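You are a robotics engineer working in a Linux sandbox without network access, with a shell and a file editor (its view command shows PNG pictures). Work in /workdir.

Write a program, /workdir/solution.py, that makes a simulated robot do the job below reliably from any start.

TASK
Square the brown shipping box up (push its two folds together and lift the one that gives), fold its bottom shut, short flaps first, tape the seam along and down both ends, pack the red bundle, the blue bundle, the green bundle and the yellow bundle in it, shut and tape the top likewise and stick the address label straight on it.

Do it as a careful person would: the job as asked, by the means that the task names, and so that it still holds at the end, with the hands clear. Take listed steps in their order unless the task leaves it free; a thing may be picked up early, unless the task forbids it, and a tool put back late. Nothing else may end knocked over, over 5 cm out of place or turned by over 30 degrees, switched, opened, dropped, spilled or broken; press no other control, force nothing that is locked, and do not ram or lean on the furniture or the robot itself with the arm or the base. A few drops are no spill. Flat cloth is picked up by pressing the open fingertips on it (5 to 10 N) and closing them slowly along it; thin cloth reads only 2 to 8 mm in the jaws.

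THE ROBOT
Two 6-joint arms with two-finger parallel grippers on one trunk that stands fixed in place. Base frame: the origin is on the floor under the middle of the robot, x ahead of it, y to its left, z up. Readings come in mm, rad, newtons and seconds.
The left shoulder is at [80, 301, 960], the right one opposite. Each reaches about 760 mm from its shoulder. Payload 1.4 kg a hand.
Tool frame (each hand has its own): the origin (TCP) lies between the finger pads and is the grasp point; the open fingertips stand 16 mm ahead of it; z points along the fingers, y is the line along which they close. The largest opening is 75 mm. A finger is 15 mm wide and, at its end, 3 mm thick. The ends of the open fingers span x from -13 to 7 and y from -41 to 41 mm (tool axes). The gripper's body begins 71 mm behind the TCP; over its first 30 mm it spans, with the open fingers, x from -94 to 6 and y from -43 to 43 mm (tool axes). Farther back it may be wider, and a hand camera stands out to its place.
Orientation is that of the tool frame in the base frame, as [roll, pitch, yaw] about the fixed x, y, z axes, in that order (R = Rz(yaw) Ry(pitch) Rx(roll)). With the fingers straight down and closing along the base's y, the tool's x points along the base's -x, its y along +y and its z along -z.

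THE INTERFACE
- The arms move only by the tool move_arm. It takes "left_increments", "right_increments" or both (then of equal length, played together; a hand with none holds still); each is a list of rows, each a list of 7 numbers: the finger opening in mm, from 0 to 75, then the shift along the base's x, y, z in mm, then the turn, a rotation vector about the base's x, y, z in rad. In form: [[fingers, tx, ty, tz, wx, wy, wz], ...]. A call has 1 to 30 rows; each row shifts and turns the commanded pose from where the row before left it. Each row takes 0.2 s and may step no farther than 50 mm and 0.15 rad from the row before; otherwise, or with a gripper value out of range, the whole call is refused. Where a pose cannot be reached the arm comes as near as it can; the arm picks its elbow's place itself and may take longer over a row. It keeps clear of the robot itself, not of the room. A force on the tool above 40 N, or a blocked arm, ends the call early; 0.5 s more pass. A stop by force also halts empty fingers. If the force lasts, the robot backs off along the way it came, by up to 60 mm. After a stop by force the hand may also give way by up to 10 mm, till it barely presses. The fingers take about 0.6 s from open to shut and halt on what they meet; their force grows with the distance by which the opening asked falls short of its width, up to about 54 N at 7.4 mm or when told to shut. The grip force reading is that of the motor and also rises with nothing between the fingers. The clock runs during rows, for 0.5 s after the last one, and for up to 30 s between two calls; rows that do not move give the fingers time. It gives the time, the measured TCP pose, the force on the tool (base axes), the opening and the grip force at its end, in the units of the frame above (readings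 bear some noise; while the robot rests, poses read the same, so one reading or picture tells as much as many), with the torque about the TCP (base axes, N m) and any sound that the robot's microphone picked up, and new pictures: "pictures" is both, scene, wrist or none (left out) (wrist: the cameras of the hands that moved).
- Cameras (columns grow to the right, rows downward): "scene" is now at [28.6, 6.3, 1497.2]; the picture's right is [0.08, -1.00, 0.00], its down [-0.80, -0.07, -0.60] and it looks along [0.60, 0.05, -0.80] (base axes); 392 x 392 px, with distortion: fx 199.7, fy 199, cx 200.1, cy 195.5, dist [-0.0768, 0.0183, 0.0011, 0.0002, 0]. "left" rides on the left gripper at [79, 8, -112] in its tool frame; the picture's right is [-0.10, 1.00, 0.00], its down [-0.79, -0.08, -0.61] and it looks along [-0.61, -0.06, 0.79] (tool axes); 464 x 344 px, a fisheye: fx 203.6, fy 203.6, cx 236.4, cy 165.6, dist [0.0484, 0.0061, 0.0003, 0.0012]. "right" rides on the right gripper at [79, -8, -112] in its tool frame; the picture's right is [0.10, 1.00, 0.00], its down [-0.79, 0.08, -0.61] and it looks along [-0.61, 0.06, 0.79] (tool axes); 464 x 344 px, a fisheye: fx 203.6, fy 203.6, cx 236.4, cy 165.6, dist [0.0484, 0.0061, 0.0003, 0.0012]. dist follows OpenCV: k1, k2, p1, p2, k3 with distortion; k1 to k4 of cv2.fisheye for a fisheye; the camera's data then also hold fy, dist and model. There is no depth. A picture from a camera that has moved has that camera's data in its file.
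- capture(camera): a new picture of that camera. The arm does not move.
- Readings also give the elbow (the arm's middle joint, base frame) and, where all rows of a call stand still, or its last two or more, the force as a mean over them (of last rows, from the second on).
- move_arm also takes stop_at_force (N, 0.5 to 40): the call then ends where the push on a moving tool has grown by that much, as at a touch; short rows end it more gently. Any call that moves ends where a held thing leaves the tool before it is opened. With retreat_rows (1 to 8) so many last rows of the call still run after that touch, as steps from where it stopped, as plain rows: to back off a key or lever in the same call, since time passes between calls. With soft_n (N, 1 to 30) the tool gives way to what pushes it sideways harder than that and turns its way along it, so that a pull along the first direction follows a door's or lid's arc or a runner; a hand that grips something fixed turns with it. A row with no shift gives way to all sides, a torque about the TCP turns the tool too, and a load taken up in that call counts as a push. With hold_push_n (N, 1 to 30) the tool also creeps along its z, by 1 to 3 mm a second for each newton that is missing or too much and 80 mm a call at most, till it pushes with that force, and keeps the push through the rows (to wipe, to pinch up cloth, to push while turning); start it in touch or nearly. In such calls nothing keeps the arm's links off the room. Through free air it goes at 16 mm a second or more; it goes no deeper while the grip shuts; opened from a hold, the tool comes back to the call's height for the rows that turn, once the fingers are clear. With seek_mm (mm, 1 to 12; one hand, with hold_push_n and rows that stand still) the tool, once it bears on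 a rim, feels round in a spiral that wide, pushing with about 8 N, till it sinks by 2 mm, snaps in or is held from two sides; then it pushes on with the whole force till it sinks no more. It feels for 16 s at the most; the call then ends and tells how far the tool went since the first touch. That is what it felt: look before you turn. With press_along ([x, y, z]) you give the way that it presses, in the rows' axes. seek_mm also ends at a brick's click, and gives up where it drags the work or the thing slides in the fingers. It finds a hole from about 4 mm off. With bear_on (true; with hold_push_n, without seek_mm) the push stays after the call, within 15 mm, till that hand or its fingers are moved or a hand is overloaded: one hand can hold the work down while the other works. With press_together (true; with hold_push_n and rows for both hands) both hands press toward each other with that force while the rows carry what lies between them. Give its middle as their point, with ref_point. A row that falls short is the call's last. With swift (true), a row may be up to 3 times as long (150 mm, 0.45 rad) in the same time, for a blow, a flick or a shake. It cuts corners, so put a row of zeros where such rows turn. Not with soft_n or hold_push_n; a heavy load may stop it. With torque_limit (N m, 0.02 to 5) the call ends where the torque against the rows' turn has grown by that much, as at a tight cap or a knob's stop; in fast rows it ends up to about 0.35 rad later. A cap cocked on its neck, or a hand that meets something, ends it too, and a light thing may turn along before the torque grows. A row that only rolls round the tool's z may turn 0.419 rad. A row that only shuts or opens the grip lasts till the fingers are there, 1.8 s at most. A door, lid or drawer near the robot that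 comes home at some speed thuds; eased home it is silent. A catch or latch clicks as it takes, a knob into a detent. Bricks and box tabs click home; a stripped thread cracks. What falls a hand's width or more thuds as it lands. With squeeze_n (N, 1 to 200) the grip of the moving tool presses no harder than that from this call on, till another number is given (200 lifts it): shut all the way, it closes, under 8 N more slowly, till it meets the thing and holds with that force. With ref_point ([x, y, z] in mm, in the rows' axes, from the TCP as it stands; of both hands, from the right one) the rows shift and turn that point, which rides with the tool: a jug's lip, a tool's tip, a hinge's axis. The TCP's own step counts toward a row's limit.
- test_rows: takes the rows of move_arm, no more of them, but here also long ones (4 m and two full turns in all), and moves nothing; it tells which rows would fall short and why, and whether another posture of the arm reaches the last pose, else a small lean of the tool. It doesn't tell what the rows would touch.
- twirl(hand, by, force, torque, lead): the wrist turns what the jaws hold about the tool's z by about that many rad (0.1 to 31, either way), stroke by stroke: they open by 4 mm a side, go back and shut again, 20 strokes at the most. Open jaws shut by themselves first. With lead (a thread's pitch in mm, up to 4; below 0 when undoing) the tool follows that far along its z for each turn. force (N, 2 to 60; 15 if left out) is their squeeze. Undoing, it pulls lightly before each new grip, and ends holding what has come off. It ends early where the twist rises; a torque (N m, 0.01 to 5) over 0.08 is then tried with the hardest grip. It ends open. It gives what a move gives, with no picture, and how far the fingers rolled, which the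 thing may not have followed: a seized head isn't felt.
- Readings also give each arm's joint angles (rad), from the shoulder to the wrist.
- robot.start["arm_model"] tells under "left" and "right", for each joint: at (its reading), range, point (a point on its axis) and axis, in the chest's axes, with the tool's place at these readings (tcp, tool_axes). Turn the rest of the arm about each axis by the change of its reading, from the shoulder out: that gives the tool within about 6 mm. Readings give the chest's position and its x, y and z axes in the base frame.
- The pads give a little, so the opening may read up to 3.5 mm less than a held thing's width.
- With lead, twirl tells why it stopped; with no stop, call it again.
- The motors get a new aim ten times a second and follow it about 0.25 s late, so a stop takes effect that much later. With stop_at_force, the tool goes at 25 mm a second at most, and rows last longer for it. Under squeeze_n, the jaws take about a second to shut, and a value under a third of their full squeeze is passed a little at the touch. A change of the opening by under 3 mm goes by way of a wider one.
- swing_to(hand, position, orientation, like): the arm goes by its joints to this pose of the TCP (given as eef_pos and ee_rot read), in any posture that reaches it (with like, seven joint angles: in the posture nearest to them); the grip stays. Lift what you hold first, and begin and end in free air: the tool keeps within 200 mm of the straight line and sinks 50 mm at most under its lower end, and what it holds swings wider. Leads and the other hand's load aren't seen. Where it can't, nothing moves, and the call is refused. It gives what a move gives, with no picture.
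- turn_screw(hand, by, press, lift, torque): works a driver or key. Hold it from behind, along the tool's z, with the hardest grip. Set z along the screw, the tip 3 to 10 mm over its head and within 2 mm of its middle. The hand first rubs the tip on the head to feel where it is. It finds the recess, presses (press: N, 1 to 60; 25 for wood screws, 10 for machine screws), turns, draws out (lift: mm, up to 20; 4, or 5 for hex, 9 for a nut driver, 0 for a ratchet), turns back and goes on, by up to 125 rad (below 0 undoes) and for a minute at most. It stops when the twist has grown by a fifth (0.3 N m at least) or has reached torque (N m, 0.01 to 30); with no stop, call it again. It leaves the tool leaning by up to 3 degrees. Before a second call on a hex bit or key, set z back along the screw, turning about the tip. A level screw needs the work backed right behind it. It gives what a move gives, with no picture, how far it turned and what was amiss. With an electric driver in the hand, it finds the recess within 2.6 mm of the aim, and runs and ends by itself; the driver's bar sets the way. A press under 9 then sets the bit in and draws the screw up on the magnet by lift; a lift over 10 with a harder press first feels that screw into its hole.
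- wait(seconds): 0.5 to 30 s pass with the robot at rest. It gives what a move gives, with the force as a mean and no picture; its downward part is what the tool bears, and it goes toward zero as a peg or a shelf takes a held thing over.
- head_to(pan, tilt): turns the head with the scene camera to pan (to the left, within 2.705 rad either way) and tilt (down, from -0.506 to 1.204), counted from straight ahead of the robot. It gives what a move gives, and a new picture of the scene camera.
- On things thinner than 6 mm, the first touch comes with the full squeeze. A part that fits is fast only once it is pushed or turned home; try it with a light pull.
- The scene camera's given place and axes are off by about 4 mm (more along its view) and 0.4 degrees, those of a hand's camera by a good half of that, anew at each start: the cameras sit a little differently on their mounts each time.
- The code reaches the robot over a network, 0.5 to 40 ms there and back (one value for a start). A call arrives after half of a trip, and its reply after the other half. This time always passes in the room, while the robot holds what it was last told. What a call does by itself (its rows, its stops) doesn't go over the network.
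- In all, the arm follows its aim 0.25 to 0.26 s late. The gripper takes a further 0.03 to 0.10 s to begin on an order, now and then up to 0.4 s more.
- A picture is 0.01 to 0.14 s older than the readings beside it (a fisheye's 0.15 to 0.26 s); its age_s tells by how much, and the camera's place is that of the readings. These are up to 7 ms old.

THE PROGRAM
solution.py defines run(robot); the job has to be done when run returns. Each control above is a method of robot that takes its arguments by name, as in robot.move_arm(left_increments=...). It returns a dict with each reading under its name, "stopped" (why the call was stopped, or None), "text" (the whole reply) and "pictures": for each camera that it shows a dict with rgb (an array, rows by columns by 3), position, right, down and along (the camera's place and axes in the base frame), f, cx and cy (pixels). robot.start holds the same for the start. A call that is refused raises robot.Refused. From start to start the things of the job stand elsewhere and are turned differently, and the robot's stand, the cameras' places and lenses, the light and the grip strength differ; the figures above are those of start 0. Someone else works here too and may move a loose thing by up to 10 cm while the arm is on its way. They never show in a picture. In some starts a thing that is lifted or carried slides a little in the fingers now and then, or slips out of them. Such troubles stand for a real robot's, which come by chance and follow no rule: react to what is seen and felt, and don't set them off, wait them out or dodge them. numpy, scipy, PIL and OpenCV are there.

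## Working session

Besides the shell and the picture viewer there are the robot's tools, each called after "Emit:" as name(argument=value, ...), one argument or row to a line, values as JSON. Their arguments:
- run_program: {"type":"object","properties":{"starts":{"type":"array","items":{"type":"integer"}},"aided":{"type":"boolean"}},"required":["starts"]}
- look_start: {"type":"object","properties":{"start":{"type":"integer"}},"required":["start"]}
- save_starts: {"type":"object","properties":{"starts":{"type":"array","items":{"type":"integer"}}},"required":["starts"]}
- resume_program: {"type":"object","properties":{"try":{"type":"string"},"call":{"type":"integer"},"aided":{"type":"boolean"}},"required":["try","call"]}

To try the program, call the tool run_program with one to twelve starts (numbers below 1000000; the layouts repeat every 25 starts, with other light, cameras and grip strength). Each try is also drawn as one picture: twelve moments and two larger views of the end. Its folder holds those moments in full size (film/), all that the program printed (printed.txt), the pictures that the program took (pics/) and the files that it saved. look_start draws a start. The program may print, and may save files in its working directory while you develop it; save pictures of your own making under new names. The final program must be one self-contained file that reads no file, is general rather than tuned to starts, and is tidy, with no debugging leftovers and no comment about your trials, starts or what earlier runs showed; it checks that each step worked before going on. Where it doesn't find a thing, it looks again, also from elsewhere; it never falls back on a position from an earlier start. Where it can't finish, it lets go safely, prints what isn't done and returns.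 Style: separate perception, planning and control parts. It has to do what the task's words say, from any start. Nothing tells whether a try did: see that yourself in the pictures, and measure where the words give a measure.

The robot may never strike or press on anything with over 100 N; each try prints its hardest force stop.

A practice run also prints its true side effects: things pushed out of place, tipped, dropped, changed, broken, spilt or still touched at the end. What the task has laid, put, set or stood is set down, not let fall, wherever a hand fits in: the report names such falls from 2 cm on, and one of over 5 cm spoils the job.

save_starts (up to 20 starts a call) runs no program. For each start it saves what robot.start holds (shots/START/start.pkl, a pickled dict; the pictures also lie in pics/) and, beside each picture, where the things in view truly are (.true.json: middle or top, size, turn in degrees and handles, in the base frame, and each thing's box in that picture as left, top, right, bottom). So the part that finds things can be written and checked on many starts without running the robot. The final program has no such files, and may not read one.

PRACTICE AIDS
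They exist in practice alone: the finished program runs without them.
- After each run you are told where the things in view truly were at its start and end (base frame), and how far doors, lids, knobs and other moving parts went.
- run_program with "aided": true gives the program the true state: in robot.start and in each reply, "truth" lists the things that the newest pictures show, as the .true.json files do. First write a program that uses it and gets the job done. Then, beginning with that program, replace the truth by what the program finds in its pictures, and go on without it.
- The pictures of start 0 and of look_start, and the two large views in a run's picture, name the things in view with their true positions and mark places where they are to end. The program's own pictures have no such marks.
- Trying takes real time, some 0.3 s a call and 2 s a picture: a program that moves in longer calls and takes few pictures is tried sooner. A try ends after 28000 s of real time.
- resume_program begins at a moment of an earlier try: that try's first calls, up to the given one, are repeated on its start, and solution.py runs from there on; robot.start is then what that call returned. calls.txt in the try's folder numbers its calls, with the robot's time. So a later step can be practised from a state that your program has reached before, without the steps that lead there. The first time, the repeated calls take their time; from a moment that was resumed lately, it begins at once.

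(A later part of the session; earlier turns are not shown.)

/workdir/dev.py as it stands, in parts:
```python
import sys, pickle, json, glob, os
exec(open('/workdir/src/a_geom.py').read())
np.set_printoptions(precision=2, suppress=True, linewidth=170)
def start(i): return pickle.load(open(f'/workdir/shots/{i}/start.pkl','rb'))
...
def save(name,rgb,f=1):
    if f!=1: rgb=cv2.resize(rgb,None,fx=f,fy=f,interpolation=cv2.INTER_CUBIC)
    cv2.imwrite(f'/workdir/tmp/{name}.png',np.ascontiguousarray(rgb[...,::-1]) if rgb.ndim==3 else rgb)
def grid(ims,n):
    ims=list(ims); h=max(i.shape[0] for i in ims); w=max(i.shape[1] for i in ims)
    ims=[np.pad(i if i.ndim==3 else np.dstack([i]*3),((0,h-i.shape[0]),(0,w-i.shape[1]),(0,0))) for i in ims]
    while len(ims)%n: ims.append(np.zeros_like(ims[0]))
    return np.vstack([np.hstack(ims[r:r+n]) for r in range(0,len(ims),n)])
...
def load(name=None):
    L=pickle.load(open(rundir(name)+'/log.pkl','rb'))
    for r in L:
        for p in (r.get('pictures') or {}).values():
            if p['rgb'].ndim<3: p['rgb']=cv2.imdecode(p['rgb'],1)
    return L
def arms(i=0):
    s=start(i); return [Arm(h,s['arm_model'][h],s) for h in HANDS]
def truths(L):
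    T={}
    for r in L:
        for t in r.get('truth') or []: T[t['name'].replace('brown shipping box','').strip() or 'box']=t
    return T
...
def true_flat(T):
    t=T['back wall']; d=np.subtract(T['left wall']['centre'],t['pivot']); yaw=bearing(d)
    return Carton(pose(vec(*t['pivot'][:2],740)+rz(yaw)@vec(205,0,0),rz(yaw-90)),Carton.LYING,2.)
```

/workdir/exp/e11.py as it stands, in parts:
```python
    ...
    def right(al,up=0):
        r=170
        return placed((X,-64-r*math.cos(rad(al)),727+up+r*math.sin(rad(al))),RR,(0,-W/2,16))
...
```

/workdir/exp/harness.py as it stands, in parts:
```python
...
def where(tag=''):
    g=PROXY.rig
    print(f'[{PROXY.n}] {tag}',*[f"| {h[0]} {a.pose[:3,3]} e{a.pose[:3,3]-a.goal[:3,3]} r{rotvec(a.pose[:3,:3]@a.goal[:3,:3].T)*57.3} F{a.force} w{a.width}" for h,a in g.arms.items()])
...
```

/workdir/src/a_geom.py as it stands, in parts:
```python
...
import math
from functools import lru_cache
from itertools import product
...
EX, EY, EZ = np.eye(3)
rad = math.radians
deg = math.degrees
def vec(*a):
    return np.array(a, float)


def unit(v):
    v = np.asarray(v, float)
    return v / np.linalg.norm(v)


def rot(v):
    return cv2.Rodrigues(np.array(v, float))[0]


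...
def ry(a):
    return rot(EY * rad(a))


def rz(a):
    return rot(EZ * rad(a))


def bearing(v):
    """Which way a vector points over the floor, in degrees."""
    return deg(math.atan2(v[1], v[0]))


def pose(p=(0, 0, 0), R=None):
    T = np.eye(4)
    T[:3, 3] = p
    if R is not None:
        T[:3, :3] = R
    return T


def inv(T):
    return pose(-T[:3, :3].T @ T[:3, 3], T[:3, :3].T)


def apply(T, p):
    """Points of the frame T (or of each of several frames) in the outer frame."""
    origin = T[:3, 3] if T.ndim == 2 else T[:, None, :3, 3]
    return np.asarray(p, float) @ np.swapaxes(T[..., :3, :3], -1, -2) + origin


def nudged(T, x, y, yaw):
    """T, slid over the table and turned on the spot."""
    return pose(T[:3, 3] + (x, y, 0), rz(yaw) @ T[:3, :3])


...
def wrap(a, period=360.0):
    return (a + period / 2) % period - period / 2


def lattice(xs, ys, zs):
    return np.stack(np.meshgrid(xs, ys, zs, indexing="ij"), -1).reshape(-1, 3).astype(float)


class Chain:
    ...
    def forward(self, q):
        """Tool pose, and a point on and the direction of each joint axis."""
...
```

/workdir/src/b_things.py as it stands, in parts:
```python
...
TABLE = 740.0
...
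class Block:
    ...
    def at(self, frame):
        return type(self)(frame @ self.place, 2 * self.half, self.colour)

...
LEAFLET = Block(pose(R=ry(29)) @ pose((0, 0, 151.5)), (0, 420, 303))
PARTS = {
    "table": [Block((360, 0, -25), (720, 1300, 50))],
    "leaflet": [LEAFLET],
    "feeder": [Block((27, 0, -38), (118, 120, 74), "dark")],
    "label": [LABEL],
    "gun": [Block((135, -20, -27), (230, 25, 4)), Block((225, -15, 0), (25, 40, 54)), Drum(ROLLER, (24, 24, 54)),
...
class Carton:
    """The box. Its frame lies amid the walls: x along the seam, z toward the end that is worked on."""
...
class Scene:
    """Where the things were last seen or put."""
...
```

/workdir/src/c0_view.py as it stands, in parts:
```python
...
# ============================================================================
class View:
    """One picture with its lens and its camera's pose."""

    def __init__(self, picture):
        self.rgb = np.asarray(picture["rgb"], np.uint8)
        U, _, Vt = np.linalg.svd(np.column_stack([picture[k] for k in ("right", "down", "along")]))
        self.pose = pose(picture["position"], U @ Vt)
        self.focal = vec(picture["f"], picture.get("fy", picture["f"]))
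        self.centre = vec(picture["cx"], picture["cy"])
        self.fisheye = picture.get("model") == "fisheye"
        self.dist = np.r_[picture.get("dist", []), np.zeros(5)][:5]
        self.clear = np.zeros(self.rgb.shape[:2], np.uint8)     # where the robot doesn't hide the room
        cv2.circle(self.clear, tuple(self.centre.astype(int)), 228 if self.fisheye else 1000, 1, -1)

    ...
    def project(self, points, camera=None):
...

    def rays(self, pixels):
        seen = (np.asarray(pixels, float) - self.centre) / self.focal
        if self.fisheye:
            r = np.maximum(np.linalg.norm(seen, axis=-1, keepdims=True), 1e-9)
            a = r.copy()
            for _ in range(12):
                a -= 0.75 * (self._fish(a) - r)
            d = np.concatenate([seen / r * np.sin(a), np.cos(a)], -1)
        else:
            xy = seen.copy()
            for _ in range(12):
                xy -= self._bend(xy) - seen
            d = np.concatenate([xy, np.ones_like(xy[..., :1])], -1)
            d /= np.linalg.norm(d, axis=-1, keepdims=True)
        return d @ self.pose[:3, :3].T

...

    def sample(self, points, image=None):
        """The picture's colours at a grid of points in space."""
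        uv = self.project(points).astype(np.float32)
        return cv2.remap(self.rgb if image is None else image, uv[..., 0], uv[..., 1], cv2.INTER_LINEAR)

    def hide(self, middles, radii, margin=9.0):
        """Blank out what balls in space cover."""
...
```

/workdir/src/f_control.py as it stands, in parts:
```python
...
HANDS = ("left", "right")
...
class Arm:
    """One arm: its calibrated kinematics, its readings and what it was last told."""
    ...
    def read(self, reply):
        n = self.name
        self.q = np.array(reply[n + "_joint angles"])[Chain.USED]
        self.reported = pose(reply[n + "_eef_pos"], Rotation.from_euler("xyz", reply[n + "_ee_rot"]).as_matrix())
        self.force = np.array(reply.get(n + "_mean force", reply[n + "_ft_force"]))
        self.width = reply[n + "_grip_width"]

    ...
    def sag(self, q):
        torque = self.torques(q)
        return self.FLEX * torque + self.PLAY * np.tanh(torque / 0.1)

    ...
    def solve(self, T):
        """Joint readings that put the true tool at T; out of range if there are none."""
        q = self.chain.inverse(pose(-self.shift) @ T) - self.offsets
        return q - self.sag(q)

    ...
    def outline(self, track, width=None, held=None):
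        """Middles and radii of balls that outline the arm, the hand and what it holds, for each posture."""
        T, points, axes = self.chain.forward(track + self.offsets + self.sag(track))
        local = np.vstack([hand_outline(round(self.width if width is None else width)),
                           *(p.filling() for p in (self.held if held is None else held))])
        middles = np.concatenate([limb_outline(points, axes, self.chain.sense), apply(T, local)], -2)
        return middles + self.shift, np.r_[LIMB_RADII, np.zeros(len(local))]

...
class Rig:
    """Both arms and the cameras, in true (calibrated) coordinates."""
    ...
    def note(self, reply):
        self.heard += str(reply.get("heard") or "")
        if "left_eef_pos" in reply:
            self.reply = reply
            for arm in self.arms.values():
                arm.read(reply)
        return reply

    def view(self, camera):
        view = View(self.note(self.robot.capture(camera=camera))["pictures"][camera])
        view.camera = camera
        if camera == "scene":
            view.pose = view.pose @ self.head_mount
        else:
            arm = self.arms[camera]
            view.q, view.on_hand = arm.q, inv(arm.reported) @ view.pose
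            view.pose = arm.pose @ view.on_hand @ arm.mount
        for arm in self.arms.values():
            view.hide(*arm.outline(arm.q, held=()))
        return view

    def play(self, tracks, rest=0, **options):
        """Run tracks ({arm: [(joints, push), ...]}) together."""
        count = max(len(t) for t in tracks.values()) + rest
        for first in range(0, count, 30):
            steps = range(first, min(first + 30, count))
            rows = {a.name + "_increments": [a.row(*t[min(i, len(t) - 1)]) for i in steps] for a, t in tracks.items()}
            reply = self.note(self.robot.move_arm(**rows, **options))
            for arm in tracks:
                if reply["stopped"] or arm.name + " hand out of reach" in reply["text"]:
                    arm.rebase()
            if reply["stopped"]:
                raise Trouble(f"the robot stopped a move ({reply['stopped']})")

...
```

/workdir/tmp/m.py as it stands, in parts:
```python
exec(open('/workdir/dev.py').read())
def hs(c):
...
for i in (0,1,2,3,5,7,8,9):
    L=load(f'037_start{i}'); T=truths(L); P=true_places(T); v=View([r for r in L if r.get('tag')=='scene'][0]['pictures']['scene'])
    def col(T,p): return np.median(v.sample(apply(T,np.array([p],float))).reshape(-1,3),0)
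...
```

View /workdir/tmp/a.png

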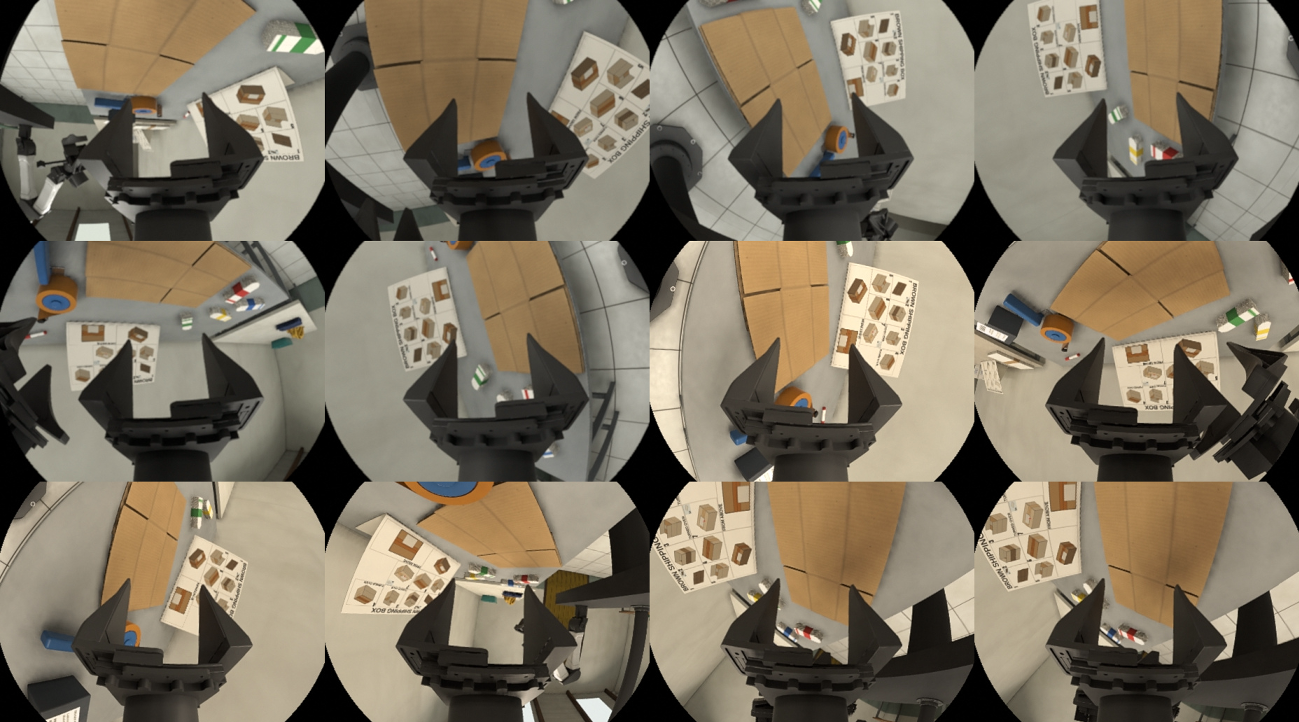

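```bash
cd /workdir; python3 - <<'E'
s=open('/workdir/src/c0_view.py').read()
a=s.index('    def rays(self'); b=s.index('    def sample(')
open('/workdir/old/rays.py','w').write(s[a:b])
s=s[:a]+s[b:]
s=s.replace('''        """The picture's colours at a grid of points in space."""
        uv = self.project(points).astype(np.float32)
        return cv2.remap(self.rgb if image is None else image, uv[..., 0], uv[..., 1], cv2.INTER_LINEAR)
''','''        """The picture's values at a grid of points in space."""
        return lookup(self.rgb if image is None else image, self.project(points))
''')
s=s.replace('''class View:''','''COLOURS = {"brown": (33, 0.03, 0.27), "orange": (30, 0.25, 0.5), "red": (3, 0.05, 0.55), "yellow": (53, 0.05, 0.45),
           "green": (122, 0.03, 0.3), "blue": (-143, 0.03, 0.4)}    # hue; saturation from none to all of it


def ramp(value, none, full):
    return np.clip((value - none) / (full - none), 0, 1)


def lookup(image, pixels):
    return cv2.remap(image, pixels.astype(np.float32), None, cv2.INTER_LINEAR)


def chroma(rgb):
    """Hue and saturation, as a complex number."""
    r, g, b = np.moveaxis(rgb, -1, 0)
    return (2 * r - g - b + 1.732j * (g - b)) / (r + g + b + 12)


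def likeness(rgb, colour, level=1.0):
    """How much (0 to 1) each pixel shows of a colour. Level is the brightness of the surroundings."""
    tint = chroma(rgb)
    if colour in COLOURS:
        hue, none, full = COLOURS[colour]
        tint = tint * np.exp(-1j * rad(hue))
        share = ramp(tint.real, none, full) * ramp(np.abs(tint.imag) - 0.15 * tint.real, 0.08, 0.03)
    else:
        limits = (1.05, 1.4) if colour == "white" else (0.95, 0.65)
        share = ramp(rgb.mean(-1) / level, *limits) * ramp(np.abs(tint), 0.3, 0.15)
    return share.astype(np.float32)


class View:''')
s=s.rstrip()+'''

    @cached_property
    def balanced(self):
        """The picture without its colour cast."""
        rgb = self.rgb.astype(np.float32)
        pixels = rgb[(rgb.max(-1) < 245) & (rgb.min(-1) > 55)][::7]
        tint = chroma(pixels)
        grey = np.abs(tint) <= np.percentile(np.abs(tint), 30)
        for _ in range(4):
            grey = np.abs(tint - tint[grey].mean()) <= max(0.06, np.percentile(np.abs(tint - tint[grey].mean()), 10))
        cast = pixels[grey].mean(0) * np.float32([0.98, 1.0, 1.025])
        return rgb * (cast.mean() / cast)


class Patch:
    """A view redrawn on the x-y plane of a frame."""

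    def __init__(self, view, frame, half_size, pitch, hidden_by=()):
        self.frame, self.pitch = frame, pitch
        self.corner, self.eye = -np.array(half_size, float), apply(inv(frame), view.pose[:3, 3])
        x, y = np.meshgrid(*(np.arange(-h, h, pitch) for h in half_size))
        pixels = view.project(apply(frame, np.dstack([x, y, 0 * x])))
        self.rgb, self.clear = lookup(view.balanced, pixels), lookup(view.clear, pixels)
        for block in hidden_by:
            self.paint(self.clear, block.corners(), 0)
        self.level = np.median(self.rgb[self.clear > 0].mean(-1)) + 1 if self.clear.any() else 1.0

    def paint(self, canvas, corners, value):
        """Draw the outline of a convex body as the camera sees it."""
        rays = apply(inv(self.frame), corners) - self.eye
        stretch = self.eye[2] / np.maximum(-rays[:, 2:], 0.05 * np.linalg.norm(rays, axis=1, keepdims=True))
        pixels = (self.eye[:2] + rays[:, :2] * stretch - self.corner) / self.pitch
        cv2.fillConvexPoly(canvas, cv2.convexHull(np.round(pixels * 16).astype(np.int32)), value, shift=4)

    def evidence(self, colour):
        """From -1 (not this colour) to 1; 0 where the view is hidden."""
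        return (2 * likeness(self.rgb, colour, self.level) - 1) * self.clear


'''
open('/workdir/src/c0_view.py','w').write(s)
s=open('/workdir/src/a_geom.py').read().replace('import lru_cache','import cached_property, lru_cache'); open('/workdir/src/a_geom.py','w').write(s)
E
cat > src/c1_match.py <<'E'
# ============================================================================
# Perception: finding things by their coloured outlines
# ============================================================================
def climb(merit, start, steps, rounds=5):
    """Pattern search for the values with the highest merit."""
    best = np.array(start, float)
    top = merit(best)
    moves = np.diag(np.array(steps, float))
    moves = [*moves, *(a + s * b for i, a in enumerate(moves) for b in moves[:i] for s in (1, -1))]
    for scale in 0.5 ** np.arange(rounds):
        for _ in range(12):
            before = top
            for move, sign in product(moves, (1, -1)):
                trial = best + sign * scale * move
                value = merit(trial)
                if value > top:
                    best, top = trial, value
            if top == before:
                break
    return best


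class Overlay:
    """Lays coloured parts over a patch and tells how well they fit."""

    def __init__(self, patch, parts):
        self.patch = patch
        self.colours = sorted({p.colour for p in parts if p.colour})
        self.evidence = [patch.evidence(c) for c in self.colours]

    def masks(self, parts, place):
        canvas = np.zeros_like(self.patch.clear)
        for part in parts:
            if part.colour:
                self.patch.paint(canvas, apply(place, part.corners()), 1 + self.colours.index(part.colour))
        return [canvas == 1 + k for k in range(len(self.colours))]

    def merit(self, parts, place):
        return sum(e[m].sum() for e, m in zip(self.evidence, self.masks(parts, place)))

    def judge(self, parts, place):
        """The share of the thing that is in view, and how well (up to 1) it matches there."""
        masks, clear = self.masks(parts, place), self.patch.clear > 0
        whole = np.any(masks, axis=0)
        size = 2 * int(0.07 * math.sqrt(whole.sum())) + 3
        around = (cv2.dilate(whole.astype(np.uint8), np.ones((size, size))) > 0) & ~whole
        inside = sum((e[m] > 0).sum() for e, m in zip(self.evidence, masks))
        spilt = sum((e[around] > 0).sum() for e, c in zip(self.evidence, self.colours) if c != "dark")
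        return (whole & clear).sum() / max(whole.sum(), 1), inside / max((whole & clear).sum() + spilt, 1)


class Sighting:
    """A thing fitted into a view, starting from a guess. Shape gives its parts for any further unknowns."""

    def __init__(self, view, shape, guess, hidden_by=(), unknowns=(), steps=()):
        parts = shape(*unknowns)
        corners = np.vstack([p.corners() for p in parts if p.colour])
        middle, radius = (corners.max(0) + corners.min(0)) / 2, np.linalg.norm(np.ptp(corners, axis=0)) / 2
        half = 1.25 * radius + 40
        overlay = Overlay(Patch(view, guess @ pose(middle), (half, half), half / 110, hidden_by), parts)

        def guessed(v):
            return shape(*v[3:]), guess @ pose(middle + (v[0], v[1], 0), rz(v[2])) @ pose(-middle)

        best = climb(lambda v: overlay.merit(*guessed(v)), (0, 0, 0, *unknowns), (8, 8, deg(8 / radius), *steps))
        parts, self.place = guessed(best)
        self.unknowns = best[3:]
        self.seen, self.match = overlay.judge(parts, self.place)


def likely_places(view, parts, guess, half_size, turns, hidden_by=(), count=3):
    """The places, within half_size of a guess, at which the parts best cover their colours."""
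    frame = pose(guess[:3, 3])
    overlay = Overlay(Patch(view, frame, half_size, 4.0, hidden_by), parts)
    found = []
    for turn in turns:
        place = nudged(guess, 0, 0, turn)
        masks = overlay.masks(parts, place)
        x, y, w, h = cv2.boundingRect(np.any(masks, axis=0).astype(np.uint8))
        merit = sum(cv2.matchTemplate(e, m[y:y + h, x:x + w].astype(np.float32), cv2.TM_CCORR) / max(m.sum(), 1)
                    for e, m in zip(overlay.evidence, masks))
        _, top, _, (u, v) = cv2.minMaxLoc(merit)
        found.append((top, nudged(place, 4.0 * (u - x), 4.0 * (v - y), 0)))
    return [place for _, place in sorted(found, key=lambda f: -f[0])[:count]]


def along(segments, count):
    """Points spread over segments, and the segments' directions there."""
    segments = np.asarray(segments, float)
    s = np.linspace(0.04, 0.96, count)[:, None]
    points = segments[:, :1] * (1 - s) + segments[:, 1:] * s
    return points.reshape(-1, 3), np.repeat([unit(b - a) for a, b in segments], count, axis=0)


def edge_pixels(view, points, directions, camera=None):
    """Where edge points show, and the picture's direction toward the edge's left (seen from above or the front)."""
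    pixels = view.project(points, camera)
    tangent = view.project(points + directions, camera) - pixels
    return pixels, tangent[..., ::-1] * (1, -1) / (np.linalg.norm(tangent, axis=-1, keepdims=True) + 1e-9)


def contrast(view, points, directions, blur):
    """By what share the picture is brighter on the left of each edge point than on its right."""
    shade = cv2.GaussianBlur(np.log(view.balanced.mean(-1) + 20), (0, 0), blur)
    pixels, left = edge_pixels(view, points, directions)
    a, b = pixels + 1.3 * blur * left, pixels - 1.3 * blur * left
    return (lookup(shade, a) - lookup(shade, b)) * lookup(view.clear, a) * lookup(view.clear, b)


LEAFLET_EDGES = along([LEAFLET.corners()[list(ends)] for ends in ((2, 0), (0, 1), (1, 3), (3, 2))], 16)


def find_leaflet(view):
    """The foot of the instruction card that leans behind the box."""
    points, directions = LEAFLET_EDGES
    feet = lattice(np.arange(540, 920, 5), np.arange(-300, 350, 5), [TABLE])
    turns = range(-20, 21, 2)
    merit = np.array([np.clip(contrast(view, points @ rz(t).T + feet[:, None], directions @ rz(t).T, 1.0), -0.15, 0.15)
                      .mean(1) for t in turns])
    turn, foot = np.unravel_index(merit.argmax(), merit.shape)
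    return pose(feet[foot], rz(turns[turn]))


def find_table(view):
    """The middle of the table's front edge: the farthest long line across, and between its two side edges."""
    def strength(segments, places):
        points, directions = along(segments, 50)
        rows = np.array([apply(T, points) for T in places]), np.array([directions @ T[:3, :3].T for T in places])
        return np.minimum(np.abs(contrast(view, *rows, 0.7)), 0.1).mean(1) / 0.1

    places = [pose((x, 0, TABLE), rz(turn)) for x in range(160, 420, 3) for turn in np.arange(-14, 14.1, 0.5)]
    front = strength([((0, -520, 0), (0, 520, 0))], places)
    farthest = max(T[0, 3] for T, s in zip(places, front) if s > 0.75 * front.max())
    edge = max(zip(places, front), key=lambda f: f[1] * (f[0][0, 3] > farthest - 7))[0]
    places = [edge @ pose(EY * y) for y in range(-220, 221, 4)]
    return places[strength([((20, y, 0), (700, y, 0)) for y in (-650, 650)], places).argmax()]


E
cat > src/c2_calib.py <<'E'
# ============================================================================
# Perception: calibrating arms and cameras on the flat box and the instruction card
# ============================================================================
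def flat_box_rims(from_outside):
    """The flat box's outline, anticlockwise: its lower edges if seen from outside, else its upper ones."""
    (a, za), (b, zb), left, right = ((135, 6), (137, 0), 0, 6) if from_outside else ((137, 14), (135, 8), 8, 14)
    return along([((a, -195, za), (a, -45, za)), ((b, 45, zb), (b, 195, zb)), ((128, 205, left), (-128, 205, left)),
                  ((-b, 195, zb), (-b, 45, zb)), ((-a, -45, za), (-a, -195, za)),
                  ((-128, -205, right), (128, -205, right))], 12)


class Calibration:
    """Fits the errors of joints, arm bases and camera mounts, so that known edges fall where the views show them."""
    ARM = np.r_[np.radians([0.4, 0.4, 0.6, 2.5, 1.2, 3.0]), [10.0] * 3]     # likely sizes of the unknowns
    MOUNT = np.r_[[2.0] * 3, np.radians([0.25] * 3)]
    HEAD = np.r_[4.0, 4.0, 6.0, np.radians([0.4] * 3)]
    WOBBLE = np.r_[[0.8] * 3, np.radians([0.2] * 3)]
    THINGS = vec(30, 30, 10, 30, 30, 10, 0.5)
    RIMS = flat_box_rims(False), flat_box_rims(True)
    SLOTS = along([((55 * s, 35, 13), (130 * s, 35, 13)) for s in (1, -1)], 10)
    KINDS = np.repeat(["rim", "slot", "card"], [len(RIMS[0][0]), len(SLOTS[0]), len(LEAFLET_EDGES[0])])

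    def __init__(self, arms, views, box_foot, leaflet):
        self.arms, self.views, self.first = arms, views, (box_foot, leaflet)
        sizes = [self.THINGS, self.HEAD] + [np.r_[self.ARM, self.MOUNT]] * 2 + [self.WOBBLE] * len(views)
        slots = np.split(np.arange(sum(map(len, sizes))), np.cumsum([len(s) for s in sizes]))
        self.slots = dict(zip(("things", "scene", "left", "right"), slots))
        self.used = [np.r_[slots[0], self.slots[v.camera], slots[4 + k]] for k, v in enumerate(views)]
        self.sizes = np.concatenate(sizes)
        self.values = np.zeros(len(self.sizes))
        for span in (26, 18, 12, 8, 6, 4, 3, 2.5, 2.5):
            self.improve([self.measure(v, self.values[u], span) for v, u in zip(views, self.used)], span)

    def things(self, v):
        return nudged(self.first[0], *v[:3]), nudged(self.first[1], *v[3:6]) @ pose(R=ry(v[6]))

    @staticmethod
    def error(v):
        return pose(v[:3], rot(v[3:6]))

    def camera(self, view, v):
        if view.camera == "scene":
            return view.nominal @ self.error(v[7:])
        arm = self.arms[view.camera]
        tool = pose(v[13:16]) @ arm.chain.forward(view.q + v[7:13])[0]
        return tool @ view.nominal @ self.error(v[16:22] + v[22:28])

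    def edges(self, view, v, eye):
        box, leaflet = self.things(v)
        (upper, way), (lower, _) = self.RIMS
        outside = ((apply(inv(box), eye) - upper) * np.cross(way, EZ)).sum(1, keepdims=True) > 0
        sets = ((box, (np.where(outside, lower, upper), way)), (box, self.SLOTS), (leaflet, LEAFLET_EDGES))
        return edge_pixels(view, np.vstack([apply(T, p) for T, (p, _) in sets]),
                           np.vstack([d @ T[:3, :3].T for T, (_, d) in sets]), self.camera(view, v))

    def measure(self, view, v, span):
        """Look across each edge for where it really shows."""
        pixels, left = self.edges(view, v, view.pose[:3, 3])
        lag = int(4 * max(1, span / 5))
        offsets = np.arange(-4 * span - lag, 4 * span + lag + 1) / 4
        across = pixels[:, None] + left[:, None] * offsets[:, None]
        rgb = lookup(cv2.GaussianBlur(view.balanced, (0, 0), 0.2 * lag), across)
        brown, shade = np.minimum((chroma(rgb) * np.exp(-1j * rad(33))).real, 0.36), np.log(rgb.mean(-1) + 20)
        a, b, c = np.s_[:, 2 * lag:], np.s_[:, lag:-lag], np.s_[:, :-2 * lag]
        kinds = self.KINDS[:, None]
        response = np.select([kinds == "rim", kinds == "slot"],
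                             [brown[a] - brown[c], shade[a] + shade[c] - 2 * shade[b]], shade[a] - shade[c])
        peak = response.argmax(1)
        clear = lookup(view.clear, across[:, ::2]).all(1) & ((self.KINDS != "card") | (span < 10))
        found = clear & (response.max(1) > 0.04) & (peak > 0) & (peak < response.shape[1] - 1)
        return pixels + left * offsets[lag + peak][:, None], left, found, clear

    def improve(self, measured, span):
        """Gauss-Newton steps with robust weights."""
        noise = max(0.4, span / 8)
        terms = []
        for view, used, (seen, left, found, _) in zip(self.views, self.used, measured):
            trials = self.values[used] + np.vstack([0 * used, np.diag(self.sizes[used]) * 1e-3])
            misses = np.array([((self.edges(view, v, view.pose[:3, 3])[0] - seen) * left).sum(1)[found] for v in trials])
            terms.append((used, misses[0], (misses[1:] - misses[0]).T * 1e3))
        step = np.zeros(len(self.values))
        for tolerance in noise * vec(8, 4, 2, 1.5, 1.5):
            normal, slope = np.eye(len(step)), self.values / self.sizes
            for used, miss, change in terms:
                weighted = change.T / (noise ** 2 * (1 + ((miss + change @ step[used]) / tolerance) ** 2))
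                normal[np.ix_(used, used)] += weighted @ change
                slope[used] += weighted @ miss
            step = -np.linalg.solve(normal, slope)
        self.values += step * self.sizes
        self.agreement = [(np.abs(miss + change @ step[used]) < 1).sum() / max(m[3].sum(), 20)
                          for (used, miss, change), m in zip(terms, measured)]

    def result(self, name):
        return self.values[self.slots[name]]


E
python3 - <<'E'
s=open('/workdir/src/f_control.py').read()
a=s.index('    def view(self'); b=s.index('    def play(')
s=s[:a]+'''    def view(self, camera):
        view = View(self.note(self.robot.capture(camera=camera))["pictures"][camera], camera)
        if camera == "scene":
            view.pose = view.nominal @ self.head_mount
        else:
            arm = self.arms[camera]
            view.q, view.nominal = arm.q + arm.sag(arm.q), inv(arm.reported) @ view.pose
            view.pose = arm.pose @ view.nominal @ arm.mount
        for arm in self.arms.values():
            view.hide(*arm.outline(arm.q, held=()))
        return view

'''+s[b:]
open('/workdir/src/f_control.py','w').write(s)
s=open('/workdir/src/c0_view.py').read()
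s=s.replace("def __init__(self, picture):\n",'def __init__(self, picture, camera="scene"):\n        self.camera, self.q = camera, None\n').replace('self.pose = pose(picture["position"], U @ Vt)','self.pose = self.nominal = pose(picture["position"], U @ Vt)')
open('/workdir/src/c0_view.py','w').write(s)
E
cat >> dev.py <<'E'
class Replay:
    def __init__(s,L): s.start=dict(L[0]); s.start.setdefault('arm_model',start(0)['arm_model']); s.r=None
    def capture(s,camera): return s.r
def replay(L): return Rig(Replay(L),Scene())
def viewof(g,r,cam): g.robot.r=r; return g.view(cam)
def off(A,B,per=360): return np.r_[(A-B)[:2,3],wrap(bearing(A[:3,0])-bearing(B[:3,0]),per)].round(1)
E
cat > tmp/cal.py <<'E'
exec(open('/workdir/dev.py').read())
import time; ims=[]; out={}
for i in (0,1,3,5,7,8,9):
    L=load(f'037_start{i}'); T=truths(L); g=replay(L); v=viewof(g,[r for r in L if r.get('tag')=='scene'][0],'scene'); t0=time.time()
    tab=find_table(v); leaf=find_leaflet(v); t1=time.time()
    flat=Carton(pose((480,40,TABLE)),Carton.LYING,2.)
    s=Sighting(v,lambda:flat.parts,likely_places(v,flat.parts,flat.foot,(380,560),range(-45,46,5))[0]); t2=time.time()
    V=[v]+[viewof(g,r,h) for r in L if r.get('tag')=='cal' for h in HANDS]
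    c=Calibration(g.arms,V,s.place,leaf); t3=time.time(); B,C=c.things(c.values); out[i]=(c.values,tab,B,C)
    print(i,'table',tab[:2,3],round(bearing(tab[:3,0])),'leaf',C[:2,3],c.values[3:7],'box',off(s.place,true_flat(T).foot),round(s.match,2),'->',off(B,true_flat(T).foot),'t',np.diff([t0,t1,t2,t3]))
    for h in HANDS: r=c.result(h); print('    ',np.degrees(r[:6]),r[6:9].round(1),r[9:12].round(1))
    print('    ',np.array(c.agreement),c.result('scene')*[1,1,1,57,57,57])
    im=v.rgb.copy()
    for b in (PARTS['table'][0].at(tab),LEAFLET.at(C)):
        k=b.corners()[[1,3,7,5] if b.half[0] else [0,1,3,2]]
        for u in v.project(along([k[[j,j-1]] for j in range(4)],20)[0]): cv2.circle(im,tuple(u.round().astype(int)),0,(255,0,0),-1)
    ims.append(im[50:290])
save('a',grid(ims,3)); pickle.dump(out,open('tmp/cal.pkl','wb'))
E
python3 tmp/cal.py
```

```text
0 table [310. -44.] 0 leaf [786.32 -14.41] [ 1.32 -4.41  0.59 -0.65] box [0. 2. 0.] 0.95 -> [-1.1  2.2 -0.3] t [2.4  0.12 1.34]
     [-0.53  0.1   0.42  0.82 -1.02 -5.51] [7.8 0.7 5.2] [ 0.7  2.  -5.2]
     [-0.34  0.24  0.32 -1.27  0.64  2.03] [-3.2  4.7  8. ] [ 0.5  1.6 -1.3]
     [0.94 0.81 0.9  0.83 0.88 0.87 0.87 0.8  0.92 0.86 0.98 0.83 0.88] [ 0.8   0.32 -1.94  0.01  0.02  0.1 ]
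1 table [359.25  99.98] 1 leaf [819.82  71.35] [-0.18  1.35  0.58 -0.34] box [-3.7  3.   0.7] 0.95 -> [-7.   5.3  0.5] t [2.25 0.12 1.3 ]
     [-0.01 -0.    1.04  2.76  0.85  0.29] [12.6  1.9  4.4] [-0.6  2.4 -2.9]
     [-0.07  0.06  0.33 -0.38 -2.35  0.77] [-3.1 -8.3  7.9] [ 0.8 -2.3  1.3]
     [0.95 0.9  0.97 0.85 0.93 0.94 0.88 0.94 0.74 0.88 0.9  0.93 0.93] [-0.94 -0.51 -7.71 -0.13  0.02 -0.23]
3 table [313. 100.] 0 leaf [782.05 222.35] [-22.95 -17.65  -0.14   0.03] box [ 5.8  1.8 -0.1] 0.98 -> [-2.8 -7.7 -0.4] t [2.44 0.13 1.38]
     [-0.02 -0.03  0.39  0.36 -0.98  1.19] [ 5.5 -2.9  4.4] [-1.6 -3.2  0.7]
     [ 0.57  0.13  0.44 -3.04  3.71  2.76] [-13.1  -5.9  11.7] [-0.5  1.9 -1. ]
     [0.9  0.94 0.92 0.97 0.9  0.96 0.92 0.92 0.84 0.88 0.91 0.9  0.88] [-1.88 -2.72 -2.06 -0.61  0.75 -0.02]
5 table [208.49  56.  ] 0 leaf [652.99 -10.67] [-7.01  4.33  0.91  1.17] box [-4.7 -2.7 -0.6] 0.95 -> [-11.7   2.9   0.3] t [2.36 0.13 1.38]
     [ 0.16 -0.09  0.21 -2.56  1.52 -2.41] [-16.1  -1.    4.9] [-1.3 -0.1  2.1]
     [-0.62  0.31  1.08 -0.78 -2.67  1.51] [-3.2 -6.7 12.5] [ 0.6 -1.1 -4.9]
     [0.96 0.78 0.92 0.84 0.79 0.84 0.89 0.91 0.76 0.87 0.78 0.88 0.93] [-1.05 -5.69 -5.75 -0.67 -0.36 -0.55]
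7 table [211.  48.] 0 leaf [670.63  -2.36] [-4.37  2.64 -1.22  1.12] box [-3.1 -4.1 -0.4] 0.93 -> [-11.6   1.4  -0.4] t [2.41 0.11 1.1 ]
     [ 0.22  0.5   0.08  2.36  0.41 -3.24] [ 6.5 -0.9  2.9] [ 2.1  0.9 -4.1]
     [0.5  0.1  0.07 2.08 2.61 6.01] [-2.2 -3.   5.1] [ 1.3 -0.2  1.4]
     [0.97 0.91 0.93 0.9  0.9  0.91 0.79 0.89 0.91 0.9  0.94] [ -0.47  -3.23 -12.96  -0.56  -0.13   0.33]
8 table [261.58 -48.  ] 0 leaf [729.46   8.57] [-5.54 -6.43  2.22 -0.4 ] box [ 2.4 -1.3 -0.5] 0.97 -> [ 1.8 -1.  -0.3] t [2.26 0.11 1.32]
     [-0.31 -0.1   0.43 -3.96 -0.81 -2.87] [-11.2   2.6   7.5] [-1.  -1.9 -1.7]
     [-0.58 -0.2   0.66 -2.31 -0.62 -1.5 ] [-2.3  1.9  6. ] [-0.  -0.4 -3.5]
     [0.96 0.73 0.96 0.76 0.88 0.84 0.84 0.85 0.88 0.86 0.91 0.87 0.93] [ 0.63 -1.66  3.62 -0.11 -0.03 -0.22]
9 table [313.07   8.  ] 0 leaf [784.23 108.76] [ -5.77 -11.24   1.07  -0.11] box [ 2.3  1.8 -0.4] 0.96 -> [-3.3 -3.6 -0.3] t [2.41 0.11 1.24]
     [-0.67  0.2   0.19  2.27 -2.76  0.68] [9.9 2.  2.8] [-0.6 -1.6 -0.9]
     [-0.37  0.49  0.15 -1.5  -0.84  1.57] [-5.7 -8.3  9.5] [-0.9  2.9 -4.8]
     [0.96 0.91 0.94 0.81 0.94 0.9  0.9  0.96 0.91 0.95 0.95 0.96 0.9 ] [-1.3  -1.45 -6.88 -0.36  0.51 -0.18]
```

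View /workdir/tmp/a.png

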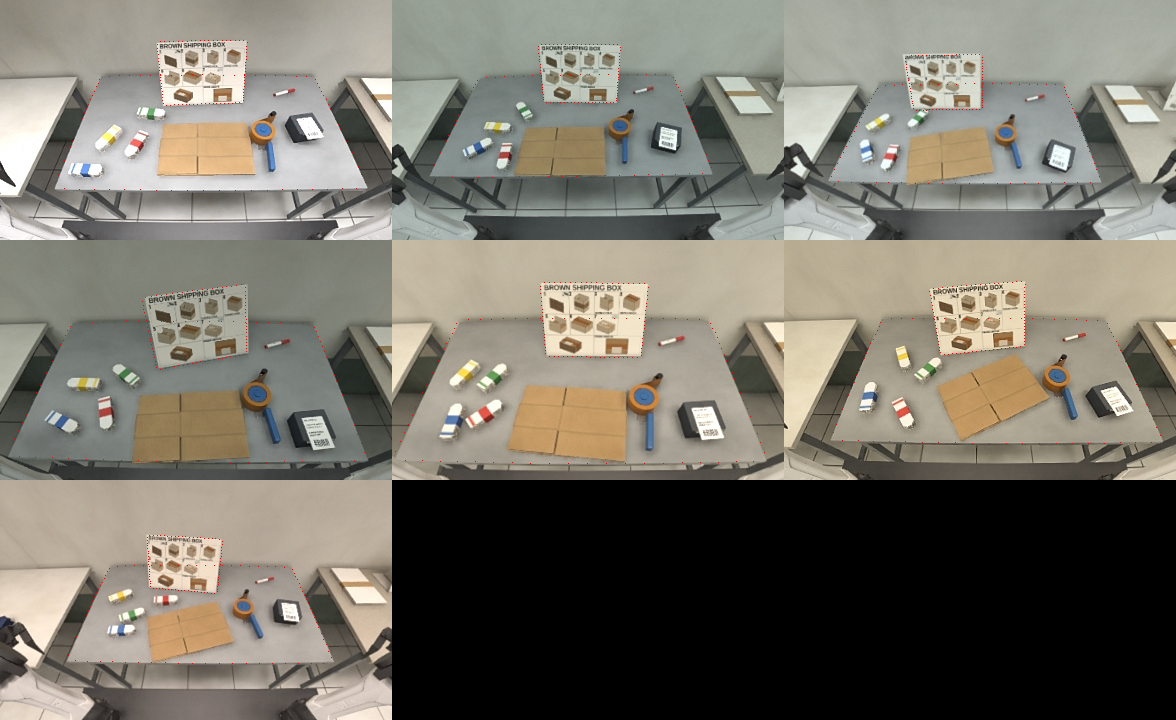

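```bash
cd /workdir; cat > tmp/m.py <<'E'
exec(open('/workdir/dev.py').read())
S=[((6,40.5,16),(6,67.5,-55)),((-13,37.5,16),(6,37.5,16)),((-90,37.5,-55),(-13,37.5,16))]
S+=[(vec(*b)*(1,-1,1),vec(*a)*(1,-1,1)) for a,b in S]
P,D=along(S,8); ims=[]
for h in HANDS:
    O=[]; M=[]
    for i in range(15):
        s=start(i); a=Arm(h,s['arm_model'][h],s); v=View(s['pictures'][h]); v.pose=inv(a.reported)@v.pose
        px,l=edge_pixels(v,P,D); o=np.arange(-56,57)/4; sh=lookup(v.rgb.astype(np.float32).mean(-1),px[:,None]+l[:,None]*o[:,None]); r=np.abs(sh[:,8:]-sh[:,:-8])
        O.append(o[4+r.argmax(1)]); M.append(v.rgb)
    print(h,v.pose[:3,3],v.centre); print(np.median(O,0).reshape(6,8)); print((1.48*np.median(np.abs(O-np.median(O,0)),0)).reshape(6,8).mean(1))
    im=cv2.resize(M[9],None,fx=3,fy=3,interpolation=cv2.INTER_CUBIC)
    for u,n in zip(px*3+1,l): cv2.line(im,tuple(u.round().astype(int)),tuple((u+4*n).round().astype(int)),(0,255,0)); cv2.circle(im,tuple(u.round().astype(int)),1,(255,0,0),-1)
    ims.append(im[360:800,380:1060])
save('a',grid(ims,2))
E
python3 tmp/m.py
```

```text
left [  79.27    7.58 -112.56] [236.4 165.6]
[[ -2.    -3.    -5.25  -6.    -5.5   -6.75  -6.75  -8.25]
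 [  0.    -0.5    1.25   0.25   0.    -2.    -3.25  -3.25]
 [ -7.    -7.    -2.5   -6.25  -5.    -2.25  -1.5    0.25]
 [ -5.5   -4.25  -4.5   -4.5   -4.75  -4.75  -2.75  -1.5 ]
 [ -1.5   -0.75  -0.5   -0.5   -0.25  -1.    -1.75  -2.5 ]
 [ -2.5   -3.5   -5.    -6.5   -7.    -8.   -10.5   -1.  ]]
[3.28 4.58 6.38 2.73 1.94 3.33]
right [  78.84   -7.05 -111.83] [236.4 165.6]
[[ -1.25  -3.5   -6.    -6.    -5.75  -5.75  -5.75  -6.25]
 [ -1.25  -1.    -0.5   -0.5    0.     0.75   0.     1.  ]
 [ 11.25 -10.25  -6.5   -6.5   -5.25  -4.    -2.75  -1.5 ]
 [-10.    -5.25  -5.75  -5.75  -6.    -5.5   -3.25  -1.  ]
 [ -2.25  -6.25  -9.25  -9.    -0.75  -1.25  -1.25  -1.5 ]
 [ -2.    -2.5   -3.5   -4.75  -6.    -2.5   -6.25   1.25]]
[2.64 1.53 1.8  2.96 3.05 5.13]
```

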